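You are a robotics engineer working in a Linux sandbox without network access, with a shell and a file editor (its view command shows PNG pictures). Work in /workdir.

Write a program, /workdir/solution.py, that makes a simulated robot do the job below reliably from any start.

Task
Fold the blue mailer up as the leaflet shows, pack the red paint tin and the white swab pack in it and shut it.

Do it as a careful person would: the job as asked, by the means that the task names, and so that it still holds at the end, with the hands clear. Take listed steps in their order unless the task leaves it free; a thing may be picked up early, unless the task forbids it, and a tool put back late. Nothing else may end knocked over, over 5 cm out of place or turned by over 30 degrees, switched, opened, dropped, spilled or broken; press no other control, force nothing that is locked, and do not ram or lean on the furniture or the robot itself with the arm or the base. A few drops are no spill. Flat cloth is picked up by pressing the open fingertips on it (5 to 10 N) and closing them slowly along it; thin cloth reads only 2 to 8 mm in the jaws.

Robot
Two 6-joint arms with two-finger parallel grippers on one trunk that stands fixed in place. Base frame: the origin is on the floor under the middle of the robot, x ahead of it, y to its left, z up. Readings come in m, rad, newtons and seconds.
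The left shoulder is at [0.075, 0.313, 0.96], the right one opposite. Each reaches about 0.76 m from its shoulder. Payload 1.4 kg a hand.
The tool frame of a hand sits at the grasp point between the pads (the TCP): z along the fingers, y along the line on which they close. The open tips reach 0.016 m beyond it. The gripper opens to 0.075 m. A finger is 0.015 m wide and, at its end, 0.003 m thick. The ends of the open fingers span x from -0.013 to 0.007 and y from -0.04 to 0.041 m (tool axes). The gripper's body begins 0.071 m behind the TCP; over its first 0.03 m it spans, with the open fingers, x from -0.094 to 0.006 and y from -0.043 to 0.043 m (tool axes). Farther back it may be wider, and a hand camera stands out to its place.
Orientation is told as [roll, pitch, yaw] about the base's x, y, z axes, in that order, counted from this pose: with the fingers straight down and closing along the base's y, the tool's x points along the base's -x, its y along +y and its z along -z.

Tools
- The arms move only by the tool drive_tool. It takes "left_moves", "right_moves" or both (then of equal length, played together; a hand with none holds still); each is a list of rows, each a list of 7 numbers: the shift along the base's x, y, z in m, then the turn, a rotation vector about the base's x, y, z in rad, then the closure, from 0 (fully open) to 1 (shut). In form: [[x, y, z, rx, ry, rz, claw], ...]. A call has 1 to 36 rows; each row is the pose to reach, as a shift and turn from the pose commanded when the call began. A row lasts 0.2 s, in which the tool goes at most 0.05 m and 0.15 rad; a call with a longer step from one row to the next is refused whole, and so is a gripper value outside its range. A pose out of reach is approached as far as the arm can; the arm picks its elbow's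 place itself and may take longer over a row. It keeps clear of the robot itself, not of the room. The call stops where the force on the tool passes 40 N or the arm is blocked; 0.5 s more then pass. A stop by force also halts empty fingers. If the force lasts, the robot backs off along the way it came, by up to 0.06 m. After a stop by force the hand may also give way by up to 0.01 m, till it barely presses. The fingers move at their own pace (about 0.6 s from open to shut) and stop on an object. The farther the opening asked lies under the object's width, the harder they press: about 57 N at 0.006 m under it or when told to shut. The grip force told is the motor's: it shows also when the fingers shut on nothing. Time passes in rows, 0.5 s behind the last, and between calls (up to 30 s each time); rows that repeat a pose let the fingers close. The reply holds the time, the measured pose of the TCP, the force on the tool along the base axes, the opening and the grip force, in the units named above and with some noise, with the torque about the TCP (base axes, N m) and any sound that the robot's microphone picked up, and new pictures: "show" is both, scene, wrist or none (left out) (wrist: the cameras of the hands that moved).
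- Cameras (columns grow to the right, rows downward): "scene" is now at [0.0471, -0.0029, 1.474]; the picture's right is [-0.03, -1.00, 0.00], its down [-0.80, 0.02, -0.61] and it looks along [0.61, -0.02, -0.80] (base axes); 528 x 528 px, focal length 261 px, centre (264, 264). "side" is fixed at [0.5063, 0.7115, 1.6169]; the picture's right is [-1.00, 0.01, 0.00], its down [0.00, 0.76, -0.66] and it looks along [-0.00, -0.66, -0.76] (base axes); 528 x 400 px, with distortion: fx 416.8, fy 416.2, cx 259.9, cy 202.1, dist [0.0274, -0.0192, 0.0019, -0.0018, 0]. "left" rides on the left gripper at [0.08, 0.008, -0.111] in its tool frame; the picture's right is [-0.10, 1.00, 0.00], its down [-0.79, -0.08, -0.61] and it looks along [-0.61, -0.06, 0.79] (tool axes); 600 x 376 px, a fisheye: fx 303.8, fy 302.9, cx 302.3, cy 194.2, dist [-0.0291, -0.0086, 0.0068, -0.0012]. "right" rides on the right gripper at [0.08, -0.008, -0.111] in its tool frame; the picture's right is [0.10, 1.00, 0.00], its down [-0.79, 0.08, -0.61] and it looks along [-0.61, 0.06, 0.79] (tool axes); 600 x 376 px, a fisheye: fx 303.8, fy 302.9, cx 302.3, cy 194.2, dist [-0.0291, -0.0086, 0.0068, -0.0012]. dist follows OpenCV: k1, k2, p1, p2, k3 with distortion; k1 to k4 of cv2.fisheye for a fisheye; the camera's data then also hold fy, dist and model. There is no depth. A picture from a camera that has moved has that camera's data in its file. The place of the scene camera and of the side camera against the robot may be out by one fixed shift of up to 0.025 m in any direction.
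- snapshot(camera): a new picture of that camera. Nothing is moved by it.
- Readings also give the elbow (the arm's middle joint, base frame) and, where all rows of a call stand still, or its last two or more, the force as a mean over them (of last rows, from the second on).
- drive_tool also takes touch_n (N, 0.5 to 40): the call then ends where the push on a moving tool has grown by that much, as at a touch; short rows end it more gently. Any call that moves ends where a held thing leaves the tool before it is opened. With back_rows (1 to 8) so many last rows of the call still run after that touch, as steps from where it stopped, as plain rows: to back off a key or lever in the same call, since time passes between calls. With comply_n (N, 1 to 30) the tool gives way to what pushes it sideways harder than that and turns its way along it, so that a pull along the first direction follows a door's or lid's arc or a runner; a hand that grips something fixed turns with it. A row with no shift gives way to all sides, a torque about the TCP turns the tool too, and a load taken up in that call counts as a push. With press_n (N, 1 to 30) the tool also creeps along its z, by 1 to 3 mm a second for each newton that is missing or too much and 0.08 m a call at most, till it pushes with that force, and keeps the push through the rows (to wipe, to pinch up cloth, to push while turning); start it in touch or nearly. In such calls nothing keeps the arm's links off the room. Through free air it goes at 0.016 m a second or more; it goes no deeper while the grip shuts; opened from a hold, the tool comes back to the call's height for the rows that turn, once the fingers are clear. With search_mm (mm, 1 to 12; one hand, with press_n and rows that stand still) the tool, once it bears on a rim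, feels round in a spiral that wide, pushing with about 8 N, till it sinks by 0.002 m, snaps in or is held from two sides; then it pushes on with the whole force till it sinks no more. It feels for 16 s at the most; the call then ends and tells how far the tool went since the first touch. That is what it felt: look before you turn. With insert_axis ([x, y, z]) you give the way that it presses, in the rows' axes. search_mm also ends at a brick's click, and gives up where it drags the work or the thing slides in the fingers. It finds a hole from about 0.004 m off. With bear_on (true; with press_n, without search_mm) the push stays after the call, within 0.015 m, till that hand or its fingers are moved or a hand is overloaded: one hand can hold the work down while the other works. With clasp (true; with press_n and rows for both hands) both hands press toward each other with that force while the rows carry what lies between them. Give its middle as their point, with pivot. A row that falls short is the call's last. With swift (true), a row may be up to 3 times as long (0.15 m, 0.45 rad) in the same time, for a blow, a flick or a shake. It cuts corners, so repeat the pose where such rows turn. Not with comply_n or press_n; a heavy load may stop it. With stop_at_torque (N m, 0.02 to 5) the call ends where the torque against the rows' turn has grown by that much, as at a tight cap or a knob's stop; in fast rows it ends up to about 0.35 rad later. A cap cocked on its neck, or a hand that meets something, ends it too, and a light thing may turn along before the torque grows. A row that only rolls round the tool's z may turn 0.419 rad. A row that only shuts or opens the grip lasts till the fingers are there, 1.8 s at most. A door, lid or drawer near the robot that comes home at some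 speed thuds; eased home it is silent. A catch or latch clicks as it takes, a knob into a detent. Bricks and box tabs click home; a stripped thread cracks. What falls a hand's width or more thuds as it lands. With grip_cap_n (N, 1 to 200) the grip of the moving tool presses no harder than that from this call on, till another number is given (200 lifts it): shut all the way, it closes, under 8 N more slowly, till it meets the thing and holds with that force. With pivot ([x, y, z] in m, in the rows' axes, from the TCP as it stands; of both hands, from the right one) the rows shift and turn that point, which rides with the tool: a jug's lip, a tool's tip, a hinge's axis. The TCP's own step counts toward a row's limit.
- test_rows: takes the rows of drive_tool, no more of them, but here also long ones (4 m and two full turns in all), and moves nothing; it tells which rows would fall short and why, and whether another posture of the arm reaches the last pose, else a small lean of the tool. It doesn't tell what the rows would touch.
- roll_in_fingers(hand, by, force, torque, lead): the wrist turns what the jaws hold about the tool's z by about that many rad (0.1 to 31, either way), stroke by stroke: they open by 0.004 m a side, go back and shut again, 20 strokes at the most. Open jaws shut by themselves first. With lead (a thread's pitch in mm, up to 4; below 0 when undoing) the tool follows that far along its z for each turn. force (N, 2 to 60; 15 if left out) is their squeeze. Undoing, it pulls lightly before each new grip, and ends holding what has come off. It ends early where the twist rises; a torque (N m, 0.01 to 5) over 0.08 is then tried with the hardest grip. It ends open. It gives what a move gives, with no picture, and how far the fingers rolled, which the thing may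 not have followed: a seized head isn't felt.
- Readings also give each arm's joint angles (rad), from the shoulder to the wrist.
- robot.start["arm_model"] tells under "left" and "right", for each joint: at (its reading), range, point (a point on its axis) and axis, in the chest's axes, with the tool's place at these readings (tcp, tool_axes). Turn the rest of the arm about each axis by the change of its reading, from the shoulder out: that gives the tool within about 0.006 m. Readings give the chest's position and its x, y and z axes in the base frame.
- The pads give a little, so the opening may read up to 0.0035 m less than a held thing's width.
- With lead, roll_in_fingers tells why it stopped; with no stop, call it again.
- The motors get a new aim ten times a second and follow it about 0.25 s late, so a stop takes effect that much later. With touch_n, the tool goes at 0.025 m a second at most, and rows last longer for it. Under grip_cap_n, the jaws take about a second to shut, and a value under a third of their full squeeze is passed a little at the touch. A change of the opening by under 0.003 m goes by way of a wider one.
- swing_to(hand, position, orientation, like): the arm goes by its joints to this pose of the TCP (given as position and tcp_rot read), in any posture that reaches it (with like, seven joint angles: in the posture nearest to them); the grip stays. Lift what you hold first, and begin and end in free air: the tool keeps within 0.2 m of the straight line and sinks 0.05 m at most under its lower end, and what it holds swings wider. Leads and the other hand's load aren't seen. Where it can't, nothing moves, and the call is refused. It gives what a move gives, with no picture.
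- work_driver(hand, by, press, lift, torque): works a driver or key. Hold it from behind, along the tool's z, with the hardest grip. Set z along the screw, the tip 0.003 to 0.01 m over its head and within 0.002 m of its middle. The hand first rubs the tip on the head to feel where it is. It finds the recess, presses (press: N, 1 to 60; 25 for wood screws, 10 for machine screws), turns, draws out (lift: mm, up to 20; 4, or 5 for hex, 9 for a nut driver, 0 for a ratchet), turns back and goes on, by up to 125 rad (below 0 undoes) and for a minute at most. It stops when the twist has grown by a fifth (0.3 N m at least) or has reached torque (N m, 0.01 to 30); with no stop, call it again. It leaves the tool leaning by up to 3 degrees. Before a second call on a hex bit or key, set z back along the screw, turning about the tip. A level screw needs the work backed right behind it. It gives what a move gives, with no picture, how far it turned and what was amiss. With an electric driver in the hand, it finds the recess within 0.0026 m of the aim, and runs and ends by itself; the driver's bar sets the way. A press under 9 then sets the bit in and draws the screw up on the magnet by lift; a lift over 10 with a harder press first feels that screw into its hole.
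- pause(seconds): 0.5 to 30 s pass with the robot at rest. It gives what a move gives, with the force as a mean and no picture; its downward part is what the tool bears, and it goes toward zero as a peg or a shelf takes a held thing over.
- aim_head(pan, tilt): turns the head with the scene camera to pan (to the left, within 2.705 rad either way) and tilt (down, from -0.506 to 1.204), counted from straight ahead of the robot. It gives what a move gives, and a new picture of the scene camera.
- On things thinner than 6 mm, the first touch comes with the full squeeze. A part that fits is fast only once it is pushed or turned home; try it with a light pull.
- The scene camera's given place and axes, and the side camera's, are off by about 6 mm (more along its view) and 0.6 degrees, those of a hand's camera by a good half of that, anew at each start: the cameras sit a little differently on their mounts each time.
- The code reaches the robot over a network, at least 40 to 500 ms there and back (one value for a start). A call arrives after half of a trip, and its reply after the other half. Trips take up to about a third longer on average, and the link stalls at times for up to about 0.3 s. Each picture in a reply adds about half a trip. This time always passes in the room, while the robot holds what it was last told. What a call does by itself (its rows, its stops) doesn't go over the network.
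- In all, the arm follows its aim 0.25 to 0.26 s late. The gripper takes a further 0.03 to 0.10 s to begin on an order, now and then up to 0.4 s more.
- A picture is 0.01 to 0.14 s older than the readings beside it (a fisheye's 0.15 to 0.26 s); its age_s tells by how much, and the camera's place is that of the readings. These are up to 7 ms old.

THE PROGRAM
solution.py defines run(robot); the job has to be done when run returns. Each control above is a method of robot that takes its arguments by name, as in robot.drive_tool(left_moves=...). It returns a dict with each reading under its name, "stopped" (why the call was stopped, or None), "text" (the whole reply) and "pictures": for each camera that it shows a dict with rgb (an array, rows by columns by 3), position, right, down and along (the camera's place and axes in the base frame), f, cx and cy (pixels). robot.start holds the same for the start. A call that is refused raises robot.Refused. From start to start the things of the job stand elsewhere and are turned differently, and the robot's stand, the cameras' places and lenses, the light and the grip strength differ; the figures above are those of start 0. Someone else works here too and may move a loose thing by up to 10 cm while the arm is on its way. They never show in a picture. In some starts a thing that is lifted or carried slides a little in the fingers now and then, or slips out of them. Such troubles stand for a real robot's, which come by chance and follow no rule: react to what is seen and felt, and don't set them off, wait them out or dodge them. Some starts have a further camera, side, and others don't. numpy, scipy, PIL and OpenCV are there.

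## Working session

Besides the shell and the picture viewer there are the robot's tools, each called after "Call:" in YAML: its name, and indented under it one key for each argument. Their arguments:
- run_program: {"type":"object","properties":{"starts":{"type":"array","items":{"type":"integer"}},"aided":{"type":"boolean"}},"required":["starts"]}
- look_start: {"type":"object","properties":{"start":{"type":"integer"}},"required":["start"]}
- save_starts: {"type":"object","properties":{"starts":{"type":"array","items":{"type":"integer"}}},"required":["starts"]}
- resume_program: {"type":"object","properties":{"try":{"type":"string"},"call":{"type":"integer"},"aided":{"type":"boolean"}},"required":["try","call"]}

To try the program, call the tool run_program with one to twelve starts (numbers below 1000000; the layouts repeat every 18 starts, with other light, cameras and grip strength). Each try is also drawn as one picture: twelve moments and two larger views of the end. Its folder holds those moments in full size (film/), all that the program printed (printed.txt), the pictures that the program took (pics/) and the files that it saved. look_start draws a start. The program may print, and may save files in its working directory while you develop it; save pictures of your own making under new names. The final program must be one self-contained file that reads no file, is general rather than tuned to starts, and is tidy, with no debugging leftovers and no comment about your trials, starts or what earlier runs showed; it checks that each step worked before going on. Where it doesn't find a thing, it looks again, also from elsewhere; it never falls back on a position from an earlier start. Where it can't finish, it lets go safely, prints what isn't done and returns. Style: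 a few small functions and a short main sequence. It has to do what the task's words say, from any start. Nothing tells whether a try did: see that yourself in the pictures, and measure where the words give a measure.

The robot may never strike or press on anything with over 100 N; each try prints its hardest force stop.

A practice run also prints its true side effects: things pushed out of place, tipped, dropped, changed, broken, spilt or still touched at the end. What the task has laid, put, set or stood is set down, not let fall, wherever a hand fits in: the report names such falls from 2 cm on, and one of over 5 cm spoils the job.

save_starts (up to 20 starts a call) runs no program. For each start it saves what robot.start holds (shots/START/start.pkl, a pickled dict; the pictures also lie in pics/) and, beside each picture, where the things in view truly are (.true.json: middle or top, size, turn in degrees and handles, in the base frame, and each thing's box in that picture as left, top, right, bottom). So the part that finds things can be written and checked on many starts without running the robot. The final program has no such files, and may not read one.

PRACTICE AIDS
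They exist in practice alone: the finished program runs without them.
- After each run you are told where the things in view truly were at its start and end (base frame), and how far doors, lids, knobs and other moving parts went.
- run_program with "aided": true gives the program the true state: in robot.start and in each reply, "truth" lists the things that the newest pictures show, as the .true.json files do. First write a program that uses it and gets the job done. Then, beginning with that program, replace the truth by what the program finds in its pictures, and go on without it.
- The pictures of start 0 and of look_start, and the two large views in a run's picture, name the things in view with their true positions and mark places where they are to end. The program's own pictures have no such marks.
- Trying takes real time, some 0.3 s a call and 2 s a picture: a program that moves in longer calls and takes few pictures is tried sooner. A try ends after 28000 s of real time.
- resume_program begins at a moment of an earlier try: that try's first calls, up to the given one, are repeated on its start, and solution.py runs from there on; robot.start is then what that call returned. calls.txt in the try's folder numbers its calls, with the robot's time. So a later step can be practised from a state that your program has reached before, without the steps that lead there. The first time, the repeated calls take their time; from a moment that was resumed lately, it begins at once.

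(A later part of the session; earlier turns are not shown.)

```bash
cd /workdir; cat dev/steps.py
```

```text
# ---------------------------------------------------------------- the job

def mirrored(way):
    """A right-hand path point for the left hand."""
    flip, swap = np.diag([-1.0, 1, 1]), np.diag([1.0, -1, 1])
    key = tuple(np.round(np.abs(way.place), 3)); HINT['m', key] = {k.replace('right', 'left'): v for k, v in HINT.get(key, {}).items()}
    return Way(flip @ way.place, flip @ way.hand @ swap, way.gap, flip @ way.force, swap @ way.at)


def sided(name, path):
    return path if name == 'right' else [mirrored(way) for way in path]


def both(path):
    return {name: sided(name, path) for name in HANDS}


def outer_tip(gap):
    """Inner front corner of the right hand's right fingertip."""
    return 5, -gap / 2, 16


def calibrate(worker):
    """Look at the flat blank with both hand cameras from several postures."""
    views = {name: [] for name in HANDS}
    for i, (place, hand) in enumerate((((130, 60, 150), tool(40, 20, -10)), ((120, 40, 90), tool(70, 0, -45)),
                                       ((150, 130, 70), tool(30, 45, 0)), ((130, 90, 70), tool(0, 15, 0)))):
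        worker.move(**both([Way(place, hand, OPEN)]), hold=1)
        worker.look(*HANDS, rough=i < 2)
        for picture in worker.pictures:
            views[picture.name].append(picture)
    for pictures in views.values():
        worker.belief.fit_mount(pictures)
    worker.recalibrate()


def arc(crease, radius, angle):
    """Point at this distance from an upward-folding crease at u = crease, and the way out along the panel."""
    out = np.array([np.cos(np.radians(angle)), 0, np.sin(np.radians(angle))])
    return np.array([crease, 0, 1.5]) + radius * out, out


def sweep(crease, length, v, first, last, hand, depth=12, push=3):
    """Path on which closed fingertips, set under a raised flap, carry it round its crease."""
    path, flush = [], 100 - np.degrees(np.arcsin(-hand[0, 2]))
    for angle in np.linspace(first, last, 2 + int(abs(last - first) / 10)):
        edge, out = arc(crease, length, angle)
        inward = np.array([-out[2], 0, out[0]])
        along = arc(0, 0, max(angle, flush))[1]
        path.append(Way(edge - 1.5 * inward - depth * along + [0, v, 0], hand, 0, push * inward, (5, 3, 16)))
    return path


def on(panel, u, v, angles):
    """Where a point on the outer face of the blank lies with the creases at these angles, and the way inward."""
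    rot, shift = panel_frames(angles)[panel]
    return rot @ [u, v, -1.5] + shift, rot[:, 2]


def sprung(peak):
    """Angle to which a crease springs back."""
    return 0.585 * (peak - 10)


def rest_height(hand, gap=0):
    """Height of the middle of the fingertips when their lowest corner is at zero."""
    return -min(hand[2] @ [x, y * (gap / 2 + 3), 0] for x in (-9, 6) for y in (-1, 1))


def reach(worker, name, u, v):
    """Level distance of a point of the mailer's frame from the foot of an arm."""
    origin, frame = worker.belief.frame()
    return np.linalg.norm((origin + frame @ [u, v, 0] - worker.arms[name].points[0])[:2])


def clamp(worker, u, v, force):
    """Set one finger of each open hand on the table beside two opposite edges and clamp the blank between them."""
    land, press = {}, {}
    for name, s in SIDE.items():
        pitch = np.clip((reach(worker, name, s * (u - 37), v) - 400) / 4, -12, 36)
        way = Way((u + 8, v, 0), tool(0, pitch, -7), 46, at=(5 if pitch > 0 else -8, -23, 16))
        land[name] = sided(name, [way.moved(0, 0, 35), way.moved(0, 0, 5), way.moved(0, 0, -2), way.but(force=(0, 0, -3))])
        press[name] = sided(name, [way.moved(-6, 0, 0, force=(-force, 0, -3))])
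    worker.move(speed=(30, 15, 4), **land)
    worker.move(speed=3, hold=1, **press)
    span = worker.tip('right', press['right'][0].at)[0] - worker.tip('left', press['left'][0].at)[0]
    worker.p('SPAN', span - 2 * u)
    return {name: path[0] for name, path in press.items()} if span > 2 * u - 16 else None


def let_go(worker, out=15, up=110):
    paths = {}
    for name, s in SIDE.items():
        way = worker.here(name)
        way = way.but(place=worker.tip(name, way.at), force=np.zeros(3))
        paths[name] = [way.moved(s * out, 0, w) for w in (3, up)]
    worker.move(speed=(10, 30), **paths)


def slide(worker, goal):
    """Clamp the flat blank by a pair of ears and slide it to (x, y), square to the robot."""
    belief, index = worker.belief, Belief.POSE[[0, 1, 3]]
    for _ in range(4):
        *now, yaw = belief.mean[index]
        shift = turn(-yaw * UP) @ [*np.subtract(goal, now), 0]
        if np.linalg.norm(shift) < 15 and abs(yaw + 90) < 4:
            return
        far = max(reach(worker, name, s * 111, 80) for name, s in SIDE.items()) > 550
        held = clamp(worker, 148, -75 if far else 80, 7)
        if held:
            paths = {name: [] for name in HANDS}
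            for share in np.linspace(0, 1, 6):
                part = turn(share * (-90 - yaw) * UP)
                for name, way in held.items():
                    paths[name].append(way.but(place=part @ way.place + share * shift, hand=part @ way.hand,
                                               force=part @ (way.force * [1, 1, 0.4])))
            worker.move(speed=10, hold=1, **paths)
            worker.snap('left', 'right')
            belief.mean[index] = *goal, -90
        let_go(worker)
        belief.loosen(8 + 0.1 * np.linalg.norm(shift), 3 + 0.1 * abs(yaw + 90))
        worker.look(*HANDS, 'scene', rough=True)
    raise Trouble('the mailer does not slide into place')


def squeeze_wing(worker, enough=29):
    held = clamp(worker, 142, 197, 11)
    way = held['right']
    floor, angle = worker.tip('right', way.at)[2], 0
    for drive in np.arange(2.5, 5.1, 0.25):
        edge, out = arc(87, 55, angle + 12)[0], arc(87, 55, angle + 6)[1]
        force = -(11 if angle < 20 else 9.5) * out + drive * np.array([-out[2], 0, out[0]])
        worker.move(speed=4, right=[way.but(place=edge + [2, 197, floor - 1.5], force=force)], left=[held['left'].but(force=(-force[0], 0, -3))])
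        angle = np.degrees(np.arcsin(np.clip((worker.tip('right', way.at)[2] - floor) / 55, 0, 1)))
        worker.p('NOW', angle); worker.snap('scene')
        if angle > enough:
            break
    let_go(worker, 30, 60)
    worker.belief.expect('right wing', sprung(angle), 8)


def lid_path(angles):
    """Path on which the shut right hand, behind the lid, carries it and the back wall forward."""
    path = []
    for angle in angles:
        u, along, off, yaw, pitch, tilt = (np.interp(angle, (0, 20, 50, 80, 100, 115, 130, 160), row) for row in (
            (64, 64, 64, 62, 58, 40, 20, 10), (190, 188, 178, 170, 165, 150, 140, 135), (17, 16, 13, 9, 7, 6, 5, 4),
            (0, 0, 0, 0, 5, 20, 40, 50), (20, 14, 10, 2, -10, -12, -12, -10), (-55, -66, -66, -58, -44, -38, -28, -25)))
        place, inward = on('lid', u, along, {'back': angle})
        path.append(hint(Way(place - off * inward, tool(yaw, pitch, tilt), 0, 2.0 * inward + [-1, 0, 0]), back=angle))
    return path


def press(place, hand, force, gap=0):
    """Path that sets the fingertips on the card at (u, v) and bears down."""
    way = Way((*place, 3 + rest_height(hand, gap)), hand, gap)
    return [way.moved(0, 0, 50), way.moved(0, 0, 5), way.moved(0, 0, -1), way.but(force=(0, 0, -force))]


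def unpress(worker, name, up=50):
    way = worker.here(name).but(force=np.zeros(3))
    return [way, way.moved(0, 0, up)]


def unloaded(path):
    return [way.but(force=np.zeros(3)) for way in path]


def finger_points(gap):
    """Points on the two fingers, in the tool's frame."""
    depths = [-55, -37, -12, 16]
    return np.array([(x, s * (gap / 2 + y), z) for z in range(16, -55, -2) for s in (-1, 1)
                     for x in np.linspace(np.interp(z, depths, [-94, -55, -30, -9]), 6, 7)
                     for y in (0, np.interp(z, depths, [27, 17, 8, 3]))])


def against(panel, u, v, angles, hand, push=0, face=1):
    """Path point at which the shut fingers, their tips at (u, v), lie against a panel's outer face (inner: -1)."""
    rot = panel_frames(angles)[panel][0]
    place, inward = on(panel, u, v, angles)
    points = (finger_points(0) - TIP) @ hand.T @ rot + [u, v, 0]
    outline = np.array(PANELS[panel][3], np.float32)
    depth = max(face * w for a, b, w in points if cv2.pointPolygonTest(outline, (a, b), False) >= 0)
    return hint(Way(place + (1.5 - face * (1.5 + depth)) * inward, hand, 0, face * push * inward), **angles)


def blend(angle, knots, *rows):
    return [np.interp(angle, knots, row) for row in rows]


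ASIDE = Way((205, 0, 110), tool(75, 20, -15))


def topple_path():
    """Path on which the shut left hand lays the upright lid back on the table, so that the base rears up."""
    path = []
    for slope in (86, 70, 55, 40, 25, 10, 0):
        pitch, tilt = blend(slope, (0, 86), (25, 45), (25, 45))
        back = max(65, slope)
        path.append(against('lid', -45, 228, {'back': back, 'base': back - slope}, tool(-90, pitch, tilt), face=-1))
    return [path[0].moved(-40, -40, 0)] + path + [path[-1].but(force=(0, 0, -4))]


def grasp_front(base, front, gap=0, depth=22, press=0):
    """The right hand astride the front wall."""
    angles = {'base': base, 'front': front}
    place, inward = on('front', 62, depth - 123, angles)
    return hint(Way(place + 1.5 * inward, turn([90 - base - front, 0, 0]) @ tool(90, 0, -35), gap, (0, 0, -press)), **angles)


def carry(worker, name, x, y):
    """Slide the mailer, which this hand holds, to (x, y), square to the robot."""
    belief, index = worker.belief, Belief.POSE[[0, 1, 3]]
    *now, yaw = belief.mean[index]
    way, swing = worker.here(name), turn((-90 - yaw) * UP)
    shift = turn(-yaw * UP) @ [x - now[0], y - now[1], 0]
    worker.move(speed=15, **{name: [way.but(place=swing @ way.place + shift, hand=swing @ way.hand)]})
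    belief.mean[index] = x, y, -90
    belief.loosen(3, 2)


def ear_path(wall, slope, angles):
    """Path on which the shut right hand swings an ear in; the wall stands at this slope."""
    path, sign = [], 1 if wall == 'back' else -1
    for angle in angles:
        if wall == 'front':
            yaw, pitch, tilt = blend(angle, (0, 90, 150), (90, 80, 80), (12, 8, -5), (-38, -43, -43))
        else:
            yaw, pitch, tilt = blend(angle, (0, 60, 90, 120, 170), (10, 0, 25, 60, 70), (-12, 5, 20, 28, 30), (-52, -57, -45, -32, -30))
        path.append(against(f'right {wall} ear', 131, sign * 80, {wall: slope, f'right {wall} ear': angle}, tool(yaw, pitch, tilt), 2))
    return path


def side_way(outer, top, tilt, push, v=-20, gap=0, along=212):
    way = against('right inner', along, v, {'right outer': outer, 'right top': top},
                  tool(0, np.interp(outer, (30, 80), (0, 22)), tilt), push)
    return way.but(gap=gap, at=(0, gap / 2, 16))


def track(worker, name, way):
    """The mailer has gone along with the hand that holds it at this path point."""
    belief, (place, hand) = worker.belief, worker.arms[name].pose()
    belief.mean[Belief.POSE[3]] += turn_of(hand @ (belief.frame()[1] @ way.hand).T)[2]
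    origin, frame = belief.frame()
    belief.mean[Belief.POSE[:2]] += (place + hand @ way.at - origin - frame @ way.place)[:2]
    worker.p('TRACK', belief.mean[Belief.POSE])


def die(u, w, gap, tilt, force=(0, 0, 0)):
    """The open right hand over its side wall, the inner fingertip at (u, w)."""
    return Way((u, -5, w), tool(0, 22, tilt), gap, force, (0, gap / 2, 16))


def hook(outer, tilt, gap, push=1.5):
    """The open right hand, its outer fingertip behind the outer side wall."""
    place, inward = on('right outer', 150, -5, {'right outer': outer})
    return hint(Way(place, tool(0, 18, tilt), gap, push * inward, (0, -gap / 2, 16)), right_outer=outer)


def nudge(slope, wing=0):
    """The shut right hand behind the lid's wing, with the back wall at this slope."""
    return against('right wing', 110, 170, {'back': slope, 'right wing': wing}, tool(0, 10, -45), 0.5)


OTHER = {'left': 'right', 'right': 'left'}


def go(worker, name, path, **options):
    """One hand follows a path that is written for the right hand."""
    worker.move(**{name: sided(name, path)}, **options)


def work(worker, name, path, **options):
    """The same, while the other hand holds the front wall against the push."""
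    path, hold = sided(name, path), worker.here(OTHER[name])
    braced = [hold.but(force=-way.force * [0.7, 0.7, 0] - 4 * UP) for way in path]
    worker.move(**{name: path, OTHER[name]: braced}, **options)


def take_hold(worker, name):
    """Pinch the front wall from above; then the other hand lets go of it."""
    above = grasp_front(0, 90, 30, -25)
    go(worker, name, [above.moved(40, 0, 30), above, grasp_front(0, 90, 30)], speed=(30, 20, 12))
    go(worker, name, [grasp_front(0, 90)], hold=2)
    other = OTHER[name]
    worker.move(**{other: [worker.here(other).but(gap=30, force=np.zeros(3))]}, hold=1)
    go(worker, other, [above, above.moved(50, 0, 40), ASIDE], speed=(12, 25, 30), hold=1)


def fold_ear(worker, name, wall):
    slope = worker.belief.angles()[wall]
    if wall == 'back':
        path = ear_path(wall, min(slope, 78), range(0, 166, 15))
        entry = [path[0].moved(70, 10, 50), path[0].moved(40, 22, 5), path[0].moved(0, 22, 0)]
        leave = [path[4].moved(70, -10, 30)]
    else:
        path = ear_path(wall, slope, range(0, 151, 15))
        entry, leave = [path[0].moved(20, -15, 60), path[0].moved(0, -10, 0)], []
    go(worker, name, unloaded(entry) + path, speed=(30, 15, 15, 10))
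    worker.snap(name, 'scene')
    go(worker, name, unloaded(path[-2:3:-1] + leave + [ASIDE]), speed=15, hold=1)
    worker.belief.expect(f'{name} {wall} ear', 90, 10)


UNDER = Way((212, -42, 8), tool(0, 10, -55))
RAISE = [(30, -55, 212), (45, -50, 205), (60, -45, 200), (75, -38, 195), (88, -32, 192)]


def get_under_side(worker, name):
    """The holding hand tips the mailer back, so that a fingertip can slip under the side wall."""
    holder = OTHER[name]
    hold, (rot, shift) = worker.here(holder), panel_frames({'base': 20})['base']
    lifted = hold.but(place=rot @ (hold.place - 1.5 * UP) + shift, force=np.zeros(3), hand=turn([-8, 0, 0]) @ hold.hand)
    go(worker, name, [UNDER.moved(45, -10, 40)])
    worker.move(speed=(12, 20, 12), **{holder: [lifted], name: sided(name, [UNDER.moved(45, -10, 30), UNDER.moved(35, -5, 0), UNDER])})
    worker.snap(name, 'scene')
    worker.move(speed=8, **{holder: [hold], name: sided(name, [side_way(20, 0, -55, 2, v=-30)])})
    track(worker, holder, hold)


def raise_path():
    return [side_way(angle, 0, tilt, 1.5, along=along) for angle, tilt, along in RAISE]


def roll_side(worker, name):
    """With a fingertip under the side wall: stand it up, roll its inner half over and stroke the tabs home."""
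    work(worker, name, raise_path()[:-1] + [side_way(88, 0, -30, 1.5, -10, 66, 192)], speed=12)
    worker.snap(name, 'scene')
    work(worker, name, [side_way(91, top, top / 7 - 29, 4, 0, 66, 192) for top in (10, 30, 50, 70, 85, 100)]
         + [die(58, 56, 56, -10, (0, 0, -3)), die(62, 46, 44, -3, (2, 0, -2))], speed=6)
    worker.snap(name, 'scene')
    work(worker, name, [die(72, 42, 29, 0, (1, 0, -1)), die(83, 44, 18, 0)], speed=5)
    worker.snap(name, 'scene')
    clicks = 0
    for squeeze in (9, 12, 15):
        work(worker, name, [die(94.5, 45, 0, 0)], hold=4, grip_cap_n=squeeze)
        work(worker, name, [die(94.5, 17, 0, 0, (0, 0, -8))], speed=4, hold=1)
        clicks += worker.reply['text'].count('click')
        worker.snap(name)
        work(worker, name, [die(85, 17, 18, 0)], speed=4, hold=2)
        if clicks >= 2:
            break
        work(worker, name, [die(85, 45, 18, 0)], speed=8)
    work(worker, name, [die(80, 22, 30, 0), die(80, 90, 30, 0), ASIDE], speed=(8, 20, 30), hold=1, grip_cap_n=200)
    return clicks >= 2


def open_wing(worker, name):
    path = [against('right wing', 132, 190, {'back': 83, 'right wing': angle}, tool(60, 30, -35), face=-1) for angle in (45, 20, -15)]
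    go(worker, name, [path[0].moved(60, -40, 0), path[0].moved(0, -15, 0), *path, path[0], path[0].moved(60, -40, 0)], speed=(30, 20, 10))
```

```bash
cd /workdir; cat dev/devx.py dev/build.py dev/dry.py dev/mon.py; echo ------; cat dev/post.py; echo -----; cat /tmp/q.py
```

```text
# ---------------------------------------------------------------- dev hooks
import pickle
np.set_printoptions(precision=1, suppress=True, linewidth=200)
_Worker = Worker
class Worker(_Worker):
    def __init__(s, robot):
        s.out = open('out.txt', 'w'); s.states = {}; s.pics = []; s.t = robot.start['time']; s.dry = 'DRY' in globals(); s.tr = {}; s.misses = {}
        if 'STATE' in globals():
            s.robot = robot; d = pickle.loads(STATE); s.arms = {}; s.belief = Belief(); n = len(d['B'][0]); s.belief.mean[:n], s.belief.cov[:n, :n] = d['B']
            for h in HANDS: s.arms[h] = Arm.__new__(Arm); s.arms[h].__dict__.update(d[h])
            s.__dict__.update(d.get('extra', {}))
        else: _Worker.__init__(s, robot)
        s.truth(robot.start)
    def p(s, *a): print(*a, file=s.out, flush=True)
    def truth(s, r):
        t = r.get('truth') or []
        s.seen = {x['name']: x for x in (t['things'] if isinstance(t, dict) else t)}; s.tr.update(s.seen)
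    def save(s):
        if s.dry: return
        ex = {k: v for k, v in s.__dict__.items() if k in ('memo',)}
        s.states[round(s.t, 1)] = pickle.dumps(dict(B=(s.belief.mean, s.belief.cov), extra=ex, **{h: s.arms[h].__dict__ for h in HANDS}))
        pickle.dump(s.states, open('states.pkl', 'wb'))
    def note_miss(s, name, miss):
        if miss > 1: s.misses[name] = max(s.misses.get(name, 0), miss)
    def send(s, rows, options):
        try: _Worker.send(s, rows, options); err = None
        except Trouble as e: err = e
        r = s.reply; s.t = r['time']; fr = s.belief.frame()[1]
        for h in rows[0]:
            w = s.here(h); a = s.arms[h]
            s.p(f"t={s.t:.1f}", h[0], 'at', s.tip(h, w.at), 'err', s.tip(h, w.at) - w.place, 'F', -np.array(r[h + '_contact_force']) @ fr, 'w%.1f' % a.width, 'MISS %.0f' % s.misses.pop(h) if h in s.misses else '')
        extra = [l[:230] for l in r['text'].split('\n') if l and not l.startswith(('left_', 'right_', 'time', 'chest', 'head', 'stops so far', 'left joints', 'right joints', 'stopped in'))]
        if extra or r['stopped']: s.p('   >>', (r['stopped'] or '')[:200], extra)
        s.save()
        if err: raise err
    def picture(s, name):
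        r = s.robot.snapshot(camera=name); s.truth(r); s.last_pic = p = Picture(name, r['pictures'][name], s.arms.get(name))
        s.pics.append(p); s.allseen.update(s.seen); return p
    allseen = {}
    def angles_true(s):
        d = {n[12:].replace(' wall', '').replace(' lid wing', ' wing').replace(' flap', ''): t['now'] for n, t in s.allseen.items() if 'now' in t}
        if 'blue mailer' in s.allseen: d['base'] = s.allseen['blue mailer'].get('tilt', 0)
        return d
    def look(s, *cams, **kw):
        if s.dry: s.pictures = []; return [200] * len(cams)
        s.allseen = {}; s.pics = []; before = (s.belief.mean.copy(), s.belief.cov.copy())
        sup = _Worker.look(s, *cams, **kw); m = s.allseen.get('blue mailer', {}); T = s.angles_true(); A = s.belief.angles()
        s.p('LOOK', cams, sup, s.belief.mean[Belief.POSE], 'true', m.get('centre'), m.get('yaw'), ' '.join(f"{''.join(x[0] for x in k.split()) if ' ' in k else k}={A[k]:.0f}/{T.get(k, '?')}" for k in CREASES if abs(A[k]) > 2 or abs(T.get(k, 0)) > 2))
        s.n = getattr(s, 'n', 0) + 1
        pickle.dump(dict(before=before, after=s.belief.mean, T=T, m=m, kw=kw, pics=[(p.name, p.data, dict(p.arm.__dict__) if p.arm else None) for p in s.pics]), open(f'look{s.t:06.1f}_{s.n}.pkl', 'wb'))
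        s.save(); return sup
    def snap(s, *cams):
        if s.dry: return
        s.allseen = {}
        for c in cams: s.truth(s.robot.snapshot(camera=c)); s.allseen.update(s.seen)
        m = s.allseen.get('blue mailer', {})
        s.p('SNAP', m.get('centre'), m.get('yaw'), m.get('tilt', ''), {k: v for k, v in s.angles_true().items() if abs(v) > 1})
_find_blank = find_blank
def find_blank(w):
    if w.dry:
        m = w.tr['blue mailer']; w.belief.mean[Belief.POSE] = m['centre'][0] * 1000, m['centre'][1] * 1000, 740, m['yaw']; return True
    ok = _find_blank(w); m = w.tr.get('blue mailer', {}); w.p('FIND', ok, w.belief.mean[Belief.POSE], m.get('centre'), m.get('yaw')); return ok

if 'DRY' in globals(): Belief.fit_mount = lambda *a: None
HINT = {}
def hint(way, **angles):
    HINT[tuple(np.round(np.abs(way.place), 3))] = {k.replace('_', ' '): v for k, v in angles.items()}; return way
# python3 dev/build.py EXP [RUN TIME]  -> solution.py = core + devx + steps + EXP
import sys,pickle,glob,os
rd=lambda n: open(f'/workdir/dev/{n}.py').read()
src=rd('core')+rd('devx')
if len(sys.argv)>2:
    d=sorted(glob.glob(f'/workdir/runs/{sys.argv[2]}*'))[0]; st=pickle.load(open(d+'/states.pkl','rb')); t=float(sys.argv[3]); k=min(st,key=lambda x:abs(x-t))
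    src+=f'\nSTATE={st[k]!r}\n'
    print(os.path.basename(d),k,[l.strip() for l in open(d+'/calls.txt') if abs(float(l.split()[1])-k)<0.11])
open('/workdir/solution.py','w').write(src+(rd('steps') if os.path.exists('/workdir/dev/steps.py') else '')+'\n'+rd(sys.argv[1]))
# kinematic dry run: python3 dev/dry.py START [x=350] [v] [c]   (x= forces canonical pose; c = clearances)
import sys,pickle,json,os,re,numpy as np,cv2
os.makedirs('/tmp/dry',exist_ok=True); os.chdir('/tmp/dry')
src=re.sub(r'\nSTATE=.*\n','\n',open('/workdir/solution.py').read())
G={'DRY':True}; G.update({a.split('=')[0]:float(a.split('=')[1]) for a in sys.argv[2:] if a[0].isupper()}); exec(src,G)
Rot,turn,DOWN=G['Rotation'],G['turn'],G['DOWN']
opt=dict((a.split('=')+[1])[:2] for a in sys.argv[2:])
def cloud(gap):
    Z=np.arange(16,-72,-4.); zs=[-80,-55,-37,-12,16]; P={}
    pts=[(x,s*(gap/2+y),z) for z in Z for x in np.linspace(6,np.interp(z,zs,[-94,-94,-55,-30,-9]),3+int((16-z)/6)) for y in (0,np.interp(z,zs,[27,27,17,8,3])) for s in (-1,1)]
    pts=np.array(pts); P['tip']=pts[pts[:,2]>-5]; P['finger']=pts[pts[:,2]<=-5]
    box=lambda x,y,z,d=8: np.array([(a,b,c) for a in np.linspace(*x,2+int((x[1]-x[0])/d)) for b in np.linspace(*y,2+int((y[1]-y[0])/d)) for c in np.linspace(*z,2+int((z[1]-z[0])/d)) if a in x or b in y or c in z])
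    P['body']=np.r_[box((-94,6),(-50,50),(-101,-71)),box((-80,-8),(-36,36),(-230,-101),12)]
    P['cam']=np.r_[box((62,100),(-26,26),(-140,-102)),box((-8,62),(-15,15),(-128,-108))]
    return P
def panel_dist(pts,angles):
    out={'table':pts[:,2].min()}
    for name,(rot,shift) in G['panel_frames'](angles).items():
        q=(pts-shift)@rot; poly=np.array(G['PANELS'][name][3],np.float32); near=q[np.abs(q[:,2])<12]
        near=near[((near[:,:2]>poly.min(0)-12)&(near[:,:2]<poly.max(0)+12)).all(1)]
        if len(near):
            d=np.array([-cv2.pointPolygonTest(poly,(float(a),float(b)),True) for a,b,_ in near]); v=np.hypot(np.maximum(d,0),near[:,2])-1.5
            ins=near[d<0,2]
            out[name]=-min(ins.max(),-ins.min())-1.5 if len(ins) and ins.max()>0>ins.min() else v.min()
    return out
class R:
    class Refused(Exception): pass
    def __init__(s,n):
        s.start=pickle.load(open(f'/workdir/shots/{n}/start.pkl','rb'))
        s.T=json.load(open(f'/workdir/shots/{n}/pics/000_scene.true.json')); s.start['truth']=s.T; s.t=0
    def rep(s):
        r=dict(time=s.t,text='',stopped=None,truth=s.T)
        for h,a in s.w.arms.items():
            p,Q=a.forward(a.goal)[:2]
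            r.update({h+'_position':p/1000,h+'_tcp_rot':Rot.from_matrix(Q@DOWN).as_euler('xyz'),h+'_width':max(a.gap,3)/1000,h+'_contact_force':[0,0,0],h+'_joint angles':np.radians(np.insert(a.goal,2,0))})
        return r
    def drive_tool(s,**k):
        s.t+=0.2*len(k.get('left_moves',k.get('right_moves')))+0.8
        return s.rep()
    def pause(s,seconds): s.t+=seconds; return s.rep()
W=G['Worker']; init=W.__init__
def i2(s,robot):
    init(s,robot); robot.w=s; m=s.tr['blue mailer']
    s.belief.mean[G['Belief'].POSE]=(float(opt['x']),float(opt.get('y',0)),740,float(opt.get('yaw',-90))) if 'x' in opt else (m['centre'][0]*1000,m['centre'][1]*1000,740,m['yaw'])
W.__init__=i2
leg=W.leg
def leg2(s,ends,speed):
    from scipy.spatial import cKDTree
    a0={**s.belief.angles(),**getattr(s,'held',{})}; a1=s.belief.angles(); s.held={}
    for h,e in ends.items():
        key=tuple(np.round(np.abs(e.place),3)); s.held.update(G['HINT'].get(('m',key),G['HINT'].get(key,{})) if h=='left' else G['HINT'].get(key,{}))
    a1.update(s.held); st={h:s.here(h,ends[h].at if h in ends else None) for h in G['HANDS']}
    rows=leg(s,ends,speed); s.nleg=getattr(s,'nleg',0)+1; worst={}
    for h in ends:
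        a=s.arms[h]; m=np.minimum(a.goal-a.range[:,0],a.range[:,1]-a.goal); m[2]=a.goal[2]-45
        if m.min()<9: worst[h[0]+' joint%d'%m.argmin()]=m.min()
    if 'c' in opt:
        o,fr=s.belief.frame()
        for f in np.linspace(0,1,min(len(rows),6)+1)[1:]:
            ang={k:a0[k]+f*(a1[k]-a0[k]) for k in a0}; allp={}
            for h in G['HANDS']:
                a=st[h]; e=ends.get(h,a); Rm=turn(f*G['turn_of'](e.hand@a.hand.T))@a.hand; p=a.place+f*(e.place-a.place)-Rm@a.at
                g=a.gap if e.gap is None else a.gap+f*(e.gap-a.gap); parts={k:v@Rm.T+p for k,v in cloud(g).items()}; allp[h]=np.concatenate(list(parts.values()))
                for k,v in parts.items():
                    for n,d in panel_dist(v,ang).items():
                        if d<dict(tip=-3,finger=-1.5).get(k,5) and not (g<1 and n=='front' and k in ('tip','finger') and abs(p[1]+59)<45 and abs(Rm[1,1])>0.7 and abs(abs((p+Rm@G['TIP'])[0])-62)<3): key=f'{h[0]} {k}/{n}'; worst[key]=min(worst.get(key,99),d)
                wp=allp[h]@fr.T+o; pl=wp[wp[:,2]<925]
                if len(pl) and pl[:,0].min()<175: worst[h[0]+' plate']=pl[:,0].min()-160
            d=cKDTree(allp['left']).query(allp['right'])[0].min()
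            if d<45: worst['hands']=min(worst.get('hands',99),d)
    if worst: s.p('CLASH leg',s.nleg,{h[0]:np.round(e.place).tolist() for h,e in ends.items()},{k:round(v) for k,v in s.held.items()},' '.join(f'[{k} {v:.0f}]' for k,v in worst.items()))
    return rows
W.leg=leg2
r=R(int(sys.argv[1])); G['run'](r); print('time',round(r.t))
for l in open('out.txt'):
    if 'MISS' in l or 'CLASH' in l or 'v' in opt: print(l.strip().replace('CLASH ','').replace('.0',''))
#!/usr/bin/env python3
# usage: mon.py RUN cols scale names...   (names: prefix of pics, or 'all', or cam name, or a:b index slice with cam)
import sys,glob,os
from PIL import Image, ImageDraw
run=sys.argv[1]
run=sorted(glob.glob('/workdir/runs/*'))[-1] if run=='last' else glob.glob(f'/workdir/runs/{run}*')[0]
cols=int(sys.argv[2]); sc=float(sys.argv[3]); fs=[]
allf=[f for f in sorted(glob.glob(run+'/pics/*.png')) if not os.path.basename(f).startswith('000')]
for a in sys.argv[4:]:
    if a=='list': print(' '.join(os.path.basename(f)[:-4] for f in allf)); sys.exit()
    if '@' in a:
        cam,sl=a.split('@'); L=[f for f in allf if cam in os.path.basename(f)]; fs+=eval(f'L[{sl}]') if ':' in sl else [L[int(i)] for i in sl.split(',')]
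    else: fs+=[f for f in allf if a=='all' or a in os.path.basename(f)]
ims=[]
for f in fs:
    im=Image.open(f).convert('RGB'); n=os.path.basename(f)[:-4]
    if 'left' in n or 'right' in n: im=im.rotate(180).crop((60,0,540,376))
    elif 'scene' in n: im=im.crop((124,130,404,350)).resize((480,376),Image.LANCZOS)
    else: im=im.crop((120,90,440,340)).resize((480,376),Image.LANCZOS)
    im=im.resize((int(480*sc),int(376*sc)),Image.LANCZOS); ImageDraw.Draw(im).text((3,3),n,fill=(255,0,0)); ims.append(im)
w,h=ims[0].size; W=Image.new('RGB',(w*min(cols,len(ims)),h*((len(ims)+cols-1)//cols)))
for i,im in enumerate(ims): W.paste(im,(w*(i%cols),h*(i//cols)))
W.save('/workdir/pics/a.png')
------
# posture search helper: from post import *
import pickle,numpy as np,cv2,itertools,sys
HINT={}; hint=lambda w,**k: w
exec(open("/workdir/dev/core.py").read()); exec(open('/workdir/dev/steps.py').read())
np.set_printoptions(precision=1,suppress=True,linewidth=200)
START=pickle.load(open('/workdir/shots/10/start.pkl','rb')); ARM={h:Arm(h,START) for h in HANDS}
_c={}
def cloud(gap):
    if gap in _c: return _c[gap]
    Z=np.arange(16,-72,-4.); zs=[-80,-55,-37,-12,16]; P={}
    pts=np.array([(x,s*(gap/2+y),z) for z in Z for x in np.linspace(6,np.interp(z,zs,[-94,-94,-55,-30,-9]),3+int((16-z)/6)) for y in (0,np.interp(z,zs,[27,27,17,8,3])) for s in (-1,1)])
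    P['tip']=pts[pts[:,2]>-5]; P['finger']=pts[pts[:,2]<=-5]
    box=lambda x,y,z,d=8: np.array([(a,b,c) for a in np.linspace(*x,2+int((x[1]-x[0])/d)) for b in np.linspace(*y,2+int((y[1]-y[0])/d)) for c in np.linspace(*z,2+int((z[1]-z[0])/d)) if a in x or b in y or c in z])
    P['body']=np.r_[box((-94,6),(-50,50),(-101,-71)),box((-80,-8),(-36,36),(-230,-101),12)]
    P['cam']=np.r_[box((62,100),(-26,26),(-140,-102)),box((-8,62),(-15,15),(-128,-108))]
    _c[gap]=P; return P
SD={}
for n,p in PANELS.items():
    m=np.zeros((800,800),np.uint8); cv2.fillPoly(m,[np.round(np.array(p[3])+400).astype(np.int32)],1)
    SD[n]=cv2.distanceTransform(1-m,cv2.DIST_L2,5)
def dist(pts,frames,skip=()):
    out={'table':pts[:,2].min()}
    for n,(rot,shift) in frames.items():
        if n in skip: continue
        q=(pts-shift)@rot; ij=np.clip(np.round(q[:,:2]+400).astype(int),0,799); d=SD[n][ij[:,1],ij[:,0]]; ins=q[d==0,2]
        out[n]=-min(ins.max(),-ins.min())-1.5 if len(ins) and ins.max()>0>ins.min() else np.hypot(d,q[:,2]).min()-1.5
    return out
def check(h,way,states,x0,y0=0,parts=('finger','body','cam'),skip=()):
    """worst clearances of a posture"""
    o=np.array([x0,y0,740.]); fr=turn([0,0,-90]); p=way.place-way.hand@way.at; res={}
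    C={k:v@way.hand.T+p for k,v in cloud(way.gap).items()}
    for st in states:
        F=st if 'base' in st else panel_frames(st)
        for k in parts:
            for n,d in dist(C[k],F,skip).items():
                if k=='finger': d=d*2 if d>0 else d
                res[k+'/'+n]=min(res.get(k+'/'+n,99),d)
    wp=np.concatenate(list(C.values()))@fr.T+o; pl=wp[wp[:,2]<925]; res['plate']=pl[:,0].min()-165 if len(pl) else 99
    a=ARM[h]; q,miss=a.inverse(o+fr@p,fr@way.hand,np.array([-15*-SIDE[h],70,90,40,90,0.]) if 0 else a.reading)
    m=np.minimum(q-a.range[:,0],a.range[:,1]-q); m[2]=q[2]-40
    res['joint%d'%m.argmin()]=m.min()*2-miss*5
    _,_,_,ax=a.forward(q); res['sing']=2*(np.degrees(np.arccos(abs(ax[5]@ax[2])))-12)
    return res
def show(res,n=4): return ' '.join(f'[{k} {v:.0f}]' for k,v in sorted(res.items(),key=lambda kv:kv[1])[:n])
def search(h,mk,grid,states,xs,top=6,**kw):
    states=[panel_frames(s) for s in states]; out=[]
    for g in itertools.product(*grid):
        res={}
        for x0 in xs:
            for k,v in check(h,mk(*g),states if x0==xs[0] else [],x0,**kw).items(): res[k]=min(v,res.get(k,99))
        out.append((min(res.values()),g,res))
    for s,g,res in sorted(out,key=lambda t:-t[0])[:top]: print(round(s),g,show(res))
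from scipy.spatial import cKDTree
def handcloud(way): return np.concatenate(list(cloud(way.gap).values()))@way.hand.T+way.place-way.hand@way.at
HOLDER=cKDTree(handcloud(mirrored(grasp_front(0,90))))
def score(ways_states,skip=(),xs=(338,362),other=HOLDER,h='right'):
    res={}
    for i,(way,sts) in enumerate(ways_states):
        for j,x0 in enumerate(xs if i in (0,len(ways_states)-1) else xs[:1]):
            for k,v in check(h,way,sts if j==0 else [],x0,skip=skip).items(): res[k]=min(v,res.get(k,99))
        if other: res['hands']=min(res.get('hands',99),other.query(handcloud(way)[::3])[0].min()-32)
    return res
def dp(steps,grid,f,maxstep,cap=14):
    G=np.array(list(itertools.product(*grid)),float); R=[[f(s,*g) for g in G] for s in steps]
    C=np.array([[np.exp(-min(cap,min(r.values()))/4) for r in row] for row in R])
    D=np.abs(G[:,None]-G[None]); T=np.where((D<=np.array(maxstep)+1e-6).all(2),D.sum(2)*0.0005,1e9)
    acc=C[0]; back=[]
    for c in C[1:]:
        M=acc[:,None]+T; back.append(M.argmin(0)); acc=M.min(0)+c
    i=acc.argmin(); idx=[i]
    for b in back[::-1]: i=b[i]; idx.append(i)
    for s,i,row in zip(steps,idx[::-1],R): print(s,G[i].astype(int).tolist(),show(row[i],3))
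-----
import sys; sys.path.insert(0,'/workdir/dev')
from post import *
def f(ang,yaw,pitch,tilt):
    H=tool(yaw,pitch,tilt); L=[]
    for sl in (62,73):
        st={'back':sl,'right back ear':ang}; way=against('right back ear',133,80,st,H)
        if ang==0: way=way.moved(0,15,0)
        L.append((way,[{'front':90,'right wing':30,**st}]))
    res=score(L,skip=('right back ear',)); p,inw=on('right back ear',133,80,st); res['off']=(22-(p-way.place)@inw)*2 if ang else 99
    return res
dp((0,30,60,90,115,140,165),((0,20,40,60),(0,10,20,30,40,50),(-62,-50,-38,-26)),f,(20,20,12))
```

```bash
cd /workdir; for f in e9 e10 e11 e12 e17 e19 e20; do echo "#### $f"; cat dev/$f.py; done; ls runs | tail -30
```

```text
#### e9
def run(robot):
    w=Worker(robot); B=w.belief
    first = Way((150, 190, 3), tool(0, 20, -55), at=(6,-3,16))
    w.move(speed=(30, 10, 4), left=press((-25,-10), tool(-90,10,5), 20), right=[first.moved(6,0,40), first.moved(2,0,7), first])
    w.move(speed=6, right=[first.moved(-40,0,0), first.moved(-78,0,1,force=(-2,0,1))])
    w.snap('scene')
    path = lid_path(range(20, 101, 10))
    for part in (path[:1], path[1:3], path[3:5], path[5:7], path[7:]):
        w.move(speed=12, right=part); w.snap('right', 'scene')
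    w.move(speed=15, right=unloaded(lid_path(range(90, 30, -10)))); w.snap('scene')
    B.expect('back',52,10)
    w.move(speed=(30,30,30,10,4), left=unpress(w,'left')+press((-152,20), tool(0,0,38), 22))
    path = lid_path(range(50, 161, 10))
    for part in (path[:6], path[6:8], path[8:10], path[10:]):
        w.move(speed=12, right=part); w.snap('right', 'scene')
    w.move(speed=15, right=unloaded(lid_path(range(150, 60, -10)))); w.snap('right','scene')
#### e10
def run(robot):
    w=Worker(robot); B=w.belief; L=lambda p: sided('left',p)
    if w.dry:
        B.expect('right wing',27,5); B.expect('back',69,1); B.expect('base',69,1)
        w.move(left=topple_path()[-1:], right=[Way((215,-40,190), tool(70,20,-25), OPEN)])
    base=B.angles()['base']
    w.move(speed=30, left=unpress(w,'left')+[mirrored(Way((220,110,150), tool(60,20,-20)))])
    w.move(speed=(30,15), right=[grasp_front(base,0,OPEN,depth=-30), grasp_front(base,0,OPEN)])
    w.move(right=[grasp_front(base,0)], hold=2)
    w.move(speed=12, right=[grasp_front(a,f,press=2) for a,f in [(base-10,15),(base-20,35),(base-30,52),(20,75),(10,90),(0,105),(0,88)]])
    B.expect('base',0,0.1); B.expect('front',88,3); B.expect('back',68,5)
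    carry(w,'right',350,0)
    w.move(left=L([ASIDE]),hold=1); w.look('left','scene',rough=True)
    path=ear_path('back',80,range(0,136,15))
    w.move(speed=(30,15,15,10), left=L(unloaded([path[0].moved(70,10,50),path[0].moved(40,22,5),path[0].moved(0,22,0)])+path[:4])); w.snap('left','scene')
    w.move(speed=10, left=L(path[4:7])); w.snap('left','scene')
    w.move(speed=10, left=L(path[7:])); w.snap('left','scene')
    w.move(speed=15, left=L(unloaded(path[-2:5:-1]+[path[6].moved(70,-10,30)]))); w.snap('left','scene')
    B.expect('left back ear',75,10)
    path=ear_path('front',88,range(0,151,15))
    w.move(speed=(30,30,15,10), left=L(unloaded([ASIDE.moved(-20,-30,0),path[0].moved(20,-15,60),path[0].moved(0,-10,0)])+path[:5])); w.snap('left','scene')
    w.move(speed=10, left=L(path[5:])); w.snap('left','scene')
    w.move(speed=15, left=L(unloaded(path[-2:5:-1]+[ASIDE])),hold=1)
    B.expect('left front ear',80,10); B.expect('back',70,10); B.loosen(2,2); w.look('left','scene',rough=True)
#### e11
def run(robot):
    w=Worker(robot); B=w.belief; L=lambda p: sided('left',p)
    if w.dry:
        B.expect('right wing',27,5); B.expect('back',72,1); B.expect('front',88,1); B.expect('left front ear',90,1); B.expect('left back ear',70,1)
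        w.move(left=L([ASIDE]), right=[grasp_front(0,88)])
    first=Way((212,-42,8),tool(0,10,-55))
    w.move(speed=(20,12), right=[grasp_front(22,66)], left=L([first.moved(45,-10,30),first.moved(35,-5,0),first]))
    w.snap('left','scene')
    w.move(speed=8, right=[grasp_front(0,84,press=3)], left=L([side_way(20,0,-55,2,v=-30)]))
    w.snap('left','scene')
    w.move(speed=12, left=L([side_way(a,0,t,1.5) for a,t in ((30,-55),(45,-50),(60,-45),(75,-38),(90,-30))]))
    w.snap('left','scene')
    for part in (((15,-28),(30,-25)),((45,-22),(60,-20)),((75,-18),(90,-15))):
        w.move(speed=8, left=L([side_way(92,a,t,2.5,v=-10) for a,t in part]))
        w.snap('left','scene')
#### e12
def run(robot):
    w=Worker(robot); B=w.belief; L=lambda p: sided('left',p)
    B.expect('back',75,3); B.expect('front',84,3); B.expect('left front ear',90,1); B.expect('left back ear',72,1); B.expect('left outer',48,5); B.expect('left top',29,5); B.expect('left inner',68,5)
    if w.dry:
        w.move(left=L([ASIDE]), right=[grasp_front(0,84)])
    w.move(speed=6, right=[grasp_front(0,92,press=3)])
    track(w,'right',grasp_front(0,92))
    path=[nudge(a) for a in (60,75,85,97)]
    w.move(speed=(30,20,20,12), left=L(unloaded([path[0].moved(130,0,20), path[0].moved(70,10,10)])+path))
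    w.snap('left','scene')
    w.move(speed=(12,20,30), left=L(unloaded([path[1], path[0].moved(130,0,20), hook(40,-60,62,0).moved(50,0,30)])), hold=1)
    w.look('left','scene')
    w.move(speed=(15,6), left=L([hook(40,-60,62,0),hook(55,-55,62),hook(72,-42,62),hook(90,-27,62)]))
    w.snap('left','scene')
    for part in ([die(50,62,54,-10,(0,0,-2)),die(58,45,46,-3,(1,0,-2.5))], [die(66,30,36,0,(1,0,-2))], [die(76,24,26,0)], [die(83,22,18,0)], [die(87,22,13,0)], [die(90,22,8,0)]):
        w.move(speed=6, left=L(part), hold=1)
        w.snap('left','scene')
    w.move(speed=(6,15), left=L([die(75,22,40,0), die(75,90,40,0), ASIDE]))
    w.snap('left','scene')
#### e17
def run(robot):
    w=Worker(robot); B=w.belief; L=lambda p: sided('left',p)
    B.expect('right wing',27,5); B.expect('back',72,3); B.expect('front',88,3); B.expect('left front ear',90,1); B.expect('left back ear',70,3)
    if w.dry: w.move(left=L([ASIDE]), right=[grasp_front(0,88)])
    hold=grasp_front(0,91,press=4)
    def held(path, **k):
        path=L(path); w.move(left=path, right=[hold.but(force=hold.force-p.force*[.7,.7,0]) for p in path], **k)
    w.move(speed=6, right=[hold]); track(w,'right',hold)
    path=ear_path('back',72,range(50,171,15))
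    w.move(speed=(30,15,10), left=L(unloaded([path[0].moved(60,-10,30)])+path[:6])); w.snap('left','scene')
    w.move(speed=10, left=L(path[6:])); w.snap('left','scene')
    w.move(speed=12, left=L(unloaded(path[-2:1:-1]+[path[2].moved(70,-10,30)])))
    B.expect('left back ear',88,3)
    first=Way((212,-42,8),tool(0,10,-55))
    w.move(left=L([first.moved(45,-10,40)]))
    w.snap('left','scene')
    w.move(speed=(20,12), right=[grasp_front(20,70)], left=L([first.moved(45,-10,30),first.moved(35,-5,0),first]))
    w.move(speed=8, right=[hold], left=L([side_way(20,0,-55,2,v=-30)]))
    track(w,'right',hold)
    up=[side_way(a,0,t,1.5,along=r) for a,t,r in ((30,-55,212),(45,-50,205),(60,-45,200),(75,-38,195),(88,-32,192))]
    held(up, speed=12)
    low=up[0].moved(40,0,0)
    held(unloaded(up[-2::-1]+[low,low.moved(0,20,70)]), speed=15)
    B.expect('left outer',41,3)
    path=[nudge(a) for a in (60,75,85,95)]
    w.move(speed=(30,20,20,12), left=L(unloaded([path[0].moved(90,0,30), path[0].moved(50,10,15)])+path))
    w.snap('left','scene')
    w.move(speed=(12,20,30), left=L(unloaded([path[1], path[0].moved(110,0,30), low.moved(0,20,70), first.moved(35,-5,5),first.moved(0,0,2)])))
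    w.snap('left','scene')
    held(up[:-1]+[side_way(88,0,-30,1.5,-10,66,192)], speed=12)
    w.snap('left','scene')
    for part in (((10,-28),(30,-25),(50,-22),(70,-20)),((85,-18),(100,-15))):
        held([side_way(91,a,t,4,0,66,192) for a,t in part], speed=6)
        w.snap('left','scene')
    for part in ([die(58,56,56,-10,(0,0,-3))],[die(60,44,46,-3,(2,0,-2))], [die(68,30,34,0,(2,0,-1))], [die(76,24,26,0,(1,0,-1))], [die(83,22,18,0)], [die(90,22,9,0)], [die(90,22,6,0)]):
        held(part, speed=6, hold=1)
        w.snap('left')
    w.move(speed=(6,15), left=L([die(80,22,30,0), die(80,90,30,0), ASIDE]))
    w.snap('left','scene')
#### e19
def run(robot):
    w=Worker(robot); B=w.belief; L=lambda p: sided('left',p)
    w.move(left=L([die(76,36,24,0),die(86,42,14,0),die(89.5,45,10.5,0)]), speed=5, hold=1); w.snap('left')
    for cap in (4,8,12):
        w.move(left=L([die(89.5,45,10.5,0).but(gap=0,at=TIP).moved(5,0,0)]), hold=4, grip_cap_n=cap); w.snap('left')
        w.move(left=L([Way((94.5,-5,16),tool(0,22,0),0,(0,0,-cap))]), speed=4, hold=1); w.snap('left')
        if 'click' in w.reply['text']: break
        w.move(left=L([die(89,w.tip('left')[2],12,0), die(89,45,12,0)]), speed=6, hold=1); w.snap('left')
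    w.move(speed=3, left=L([die(88,w.tip('left')[2],16,0)]), hold=1, grip_cap_n=200); w.snap('left')
    w.move(speed=(6,15), left=L([die(80,22,30,0), die(80,90,30,0)]))
    w.snap('left','scene')
#### e20
def run(robot):
    w=Worker(robot); B=w.belief
    for k,a in {'back':83,'front':90,'left front ear':90,'left back ear':90,'left outer':90,'left top':82,'left inner':97,'right wing':27}.items(): B.expect(k,a,1)
    if w.dry: w.move(left=sided('left',[die(80,90,30,0)]), right=[grasp_front(0,91)])
    go(w,'left',[ASIDE],hold=1); B.loosen(3,1); w.look('left','scene')
    take_hold(w,'left'); B.loosen(3,1); w.look('right','scene')
    open_wing(w,'right'); B.expect('right wing',10,8); w.snap('right','scene')
    fold_ear(w,'right','back'); fold_ear(w,'right','front'); B.loosen(3,1); w.look('right','scene')
    get_under_side(w,'right')
    roll_side(w,'right')
    for k,a in {'right outer':90,'right top':82,'right inner':97}.items(): B.expect(k,a,1)
    B.loosen(3,1); w.look('right','scene')
023_start10
024_start10
025_start10
026_start10
027_start10
028_start10
029_start10
030_start10
031_start10
032_start10
033_start10
034_start10
035_start10
036_start10
037_start10
038_start10
039_start10
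040_start10
041_start10
042_start10
043_start10
044_start10
045_start10
046_start10
047_start10
048_start10
049_start10
050_start10
051_start10
052_start10
```

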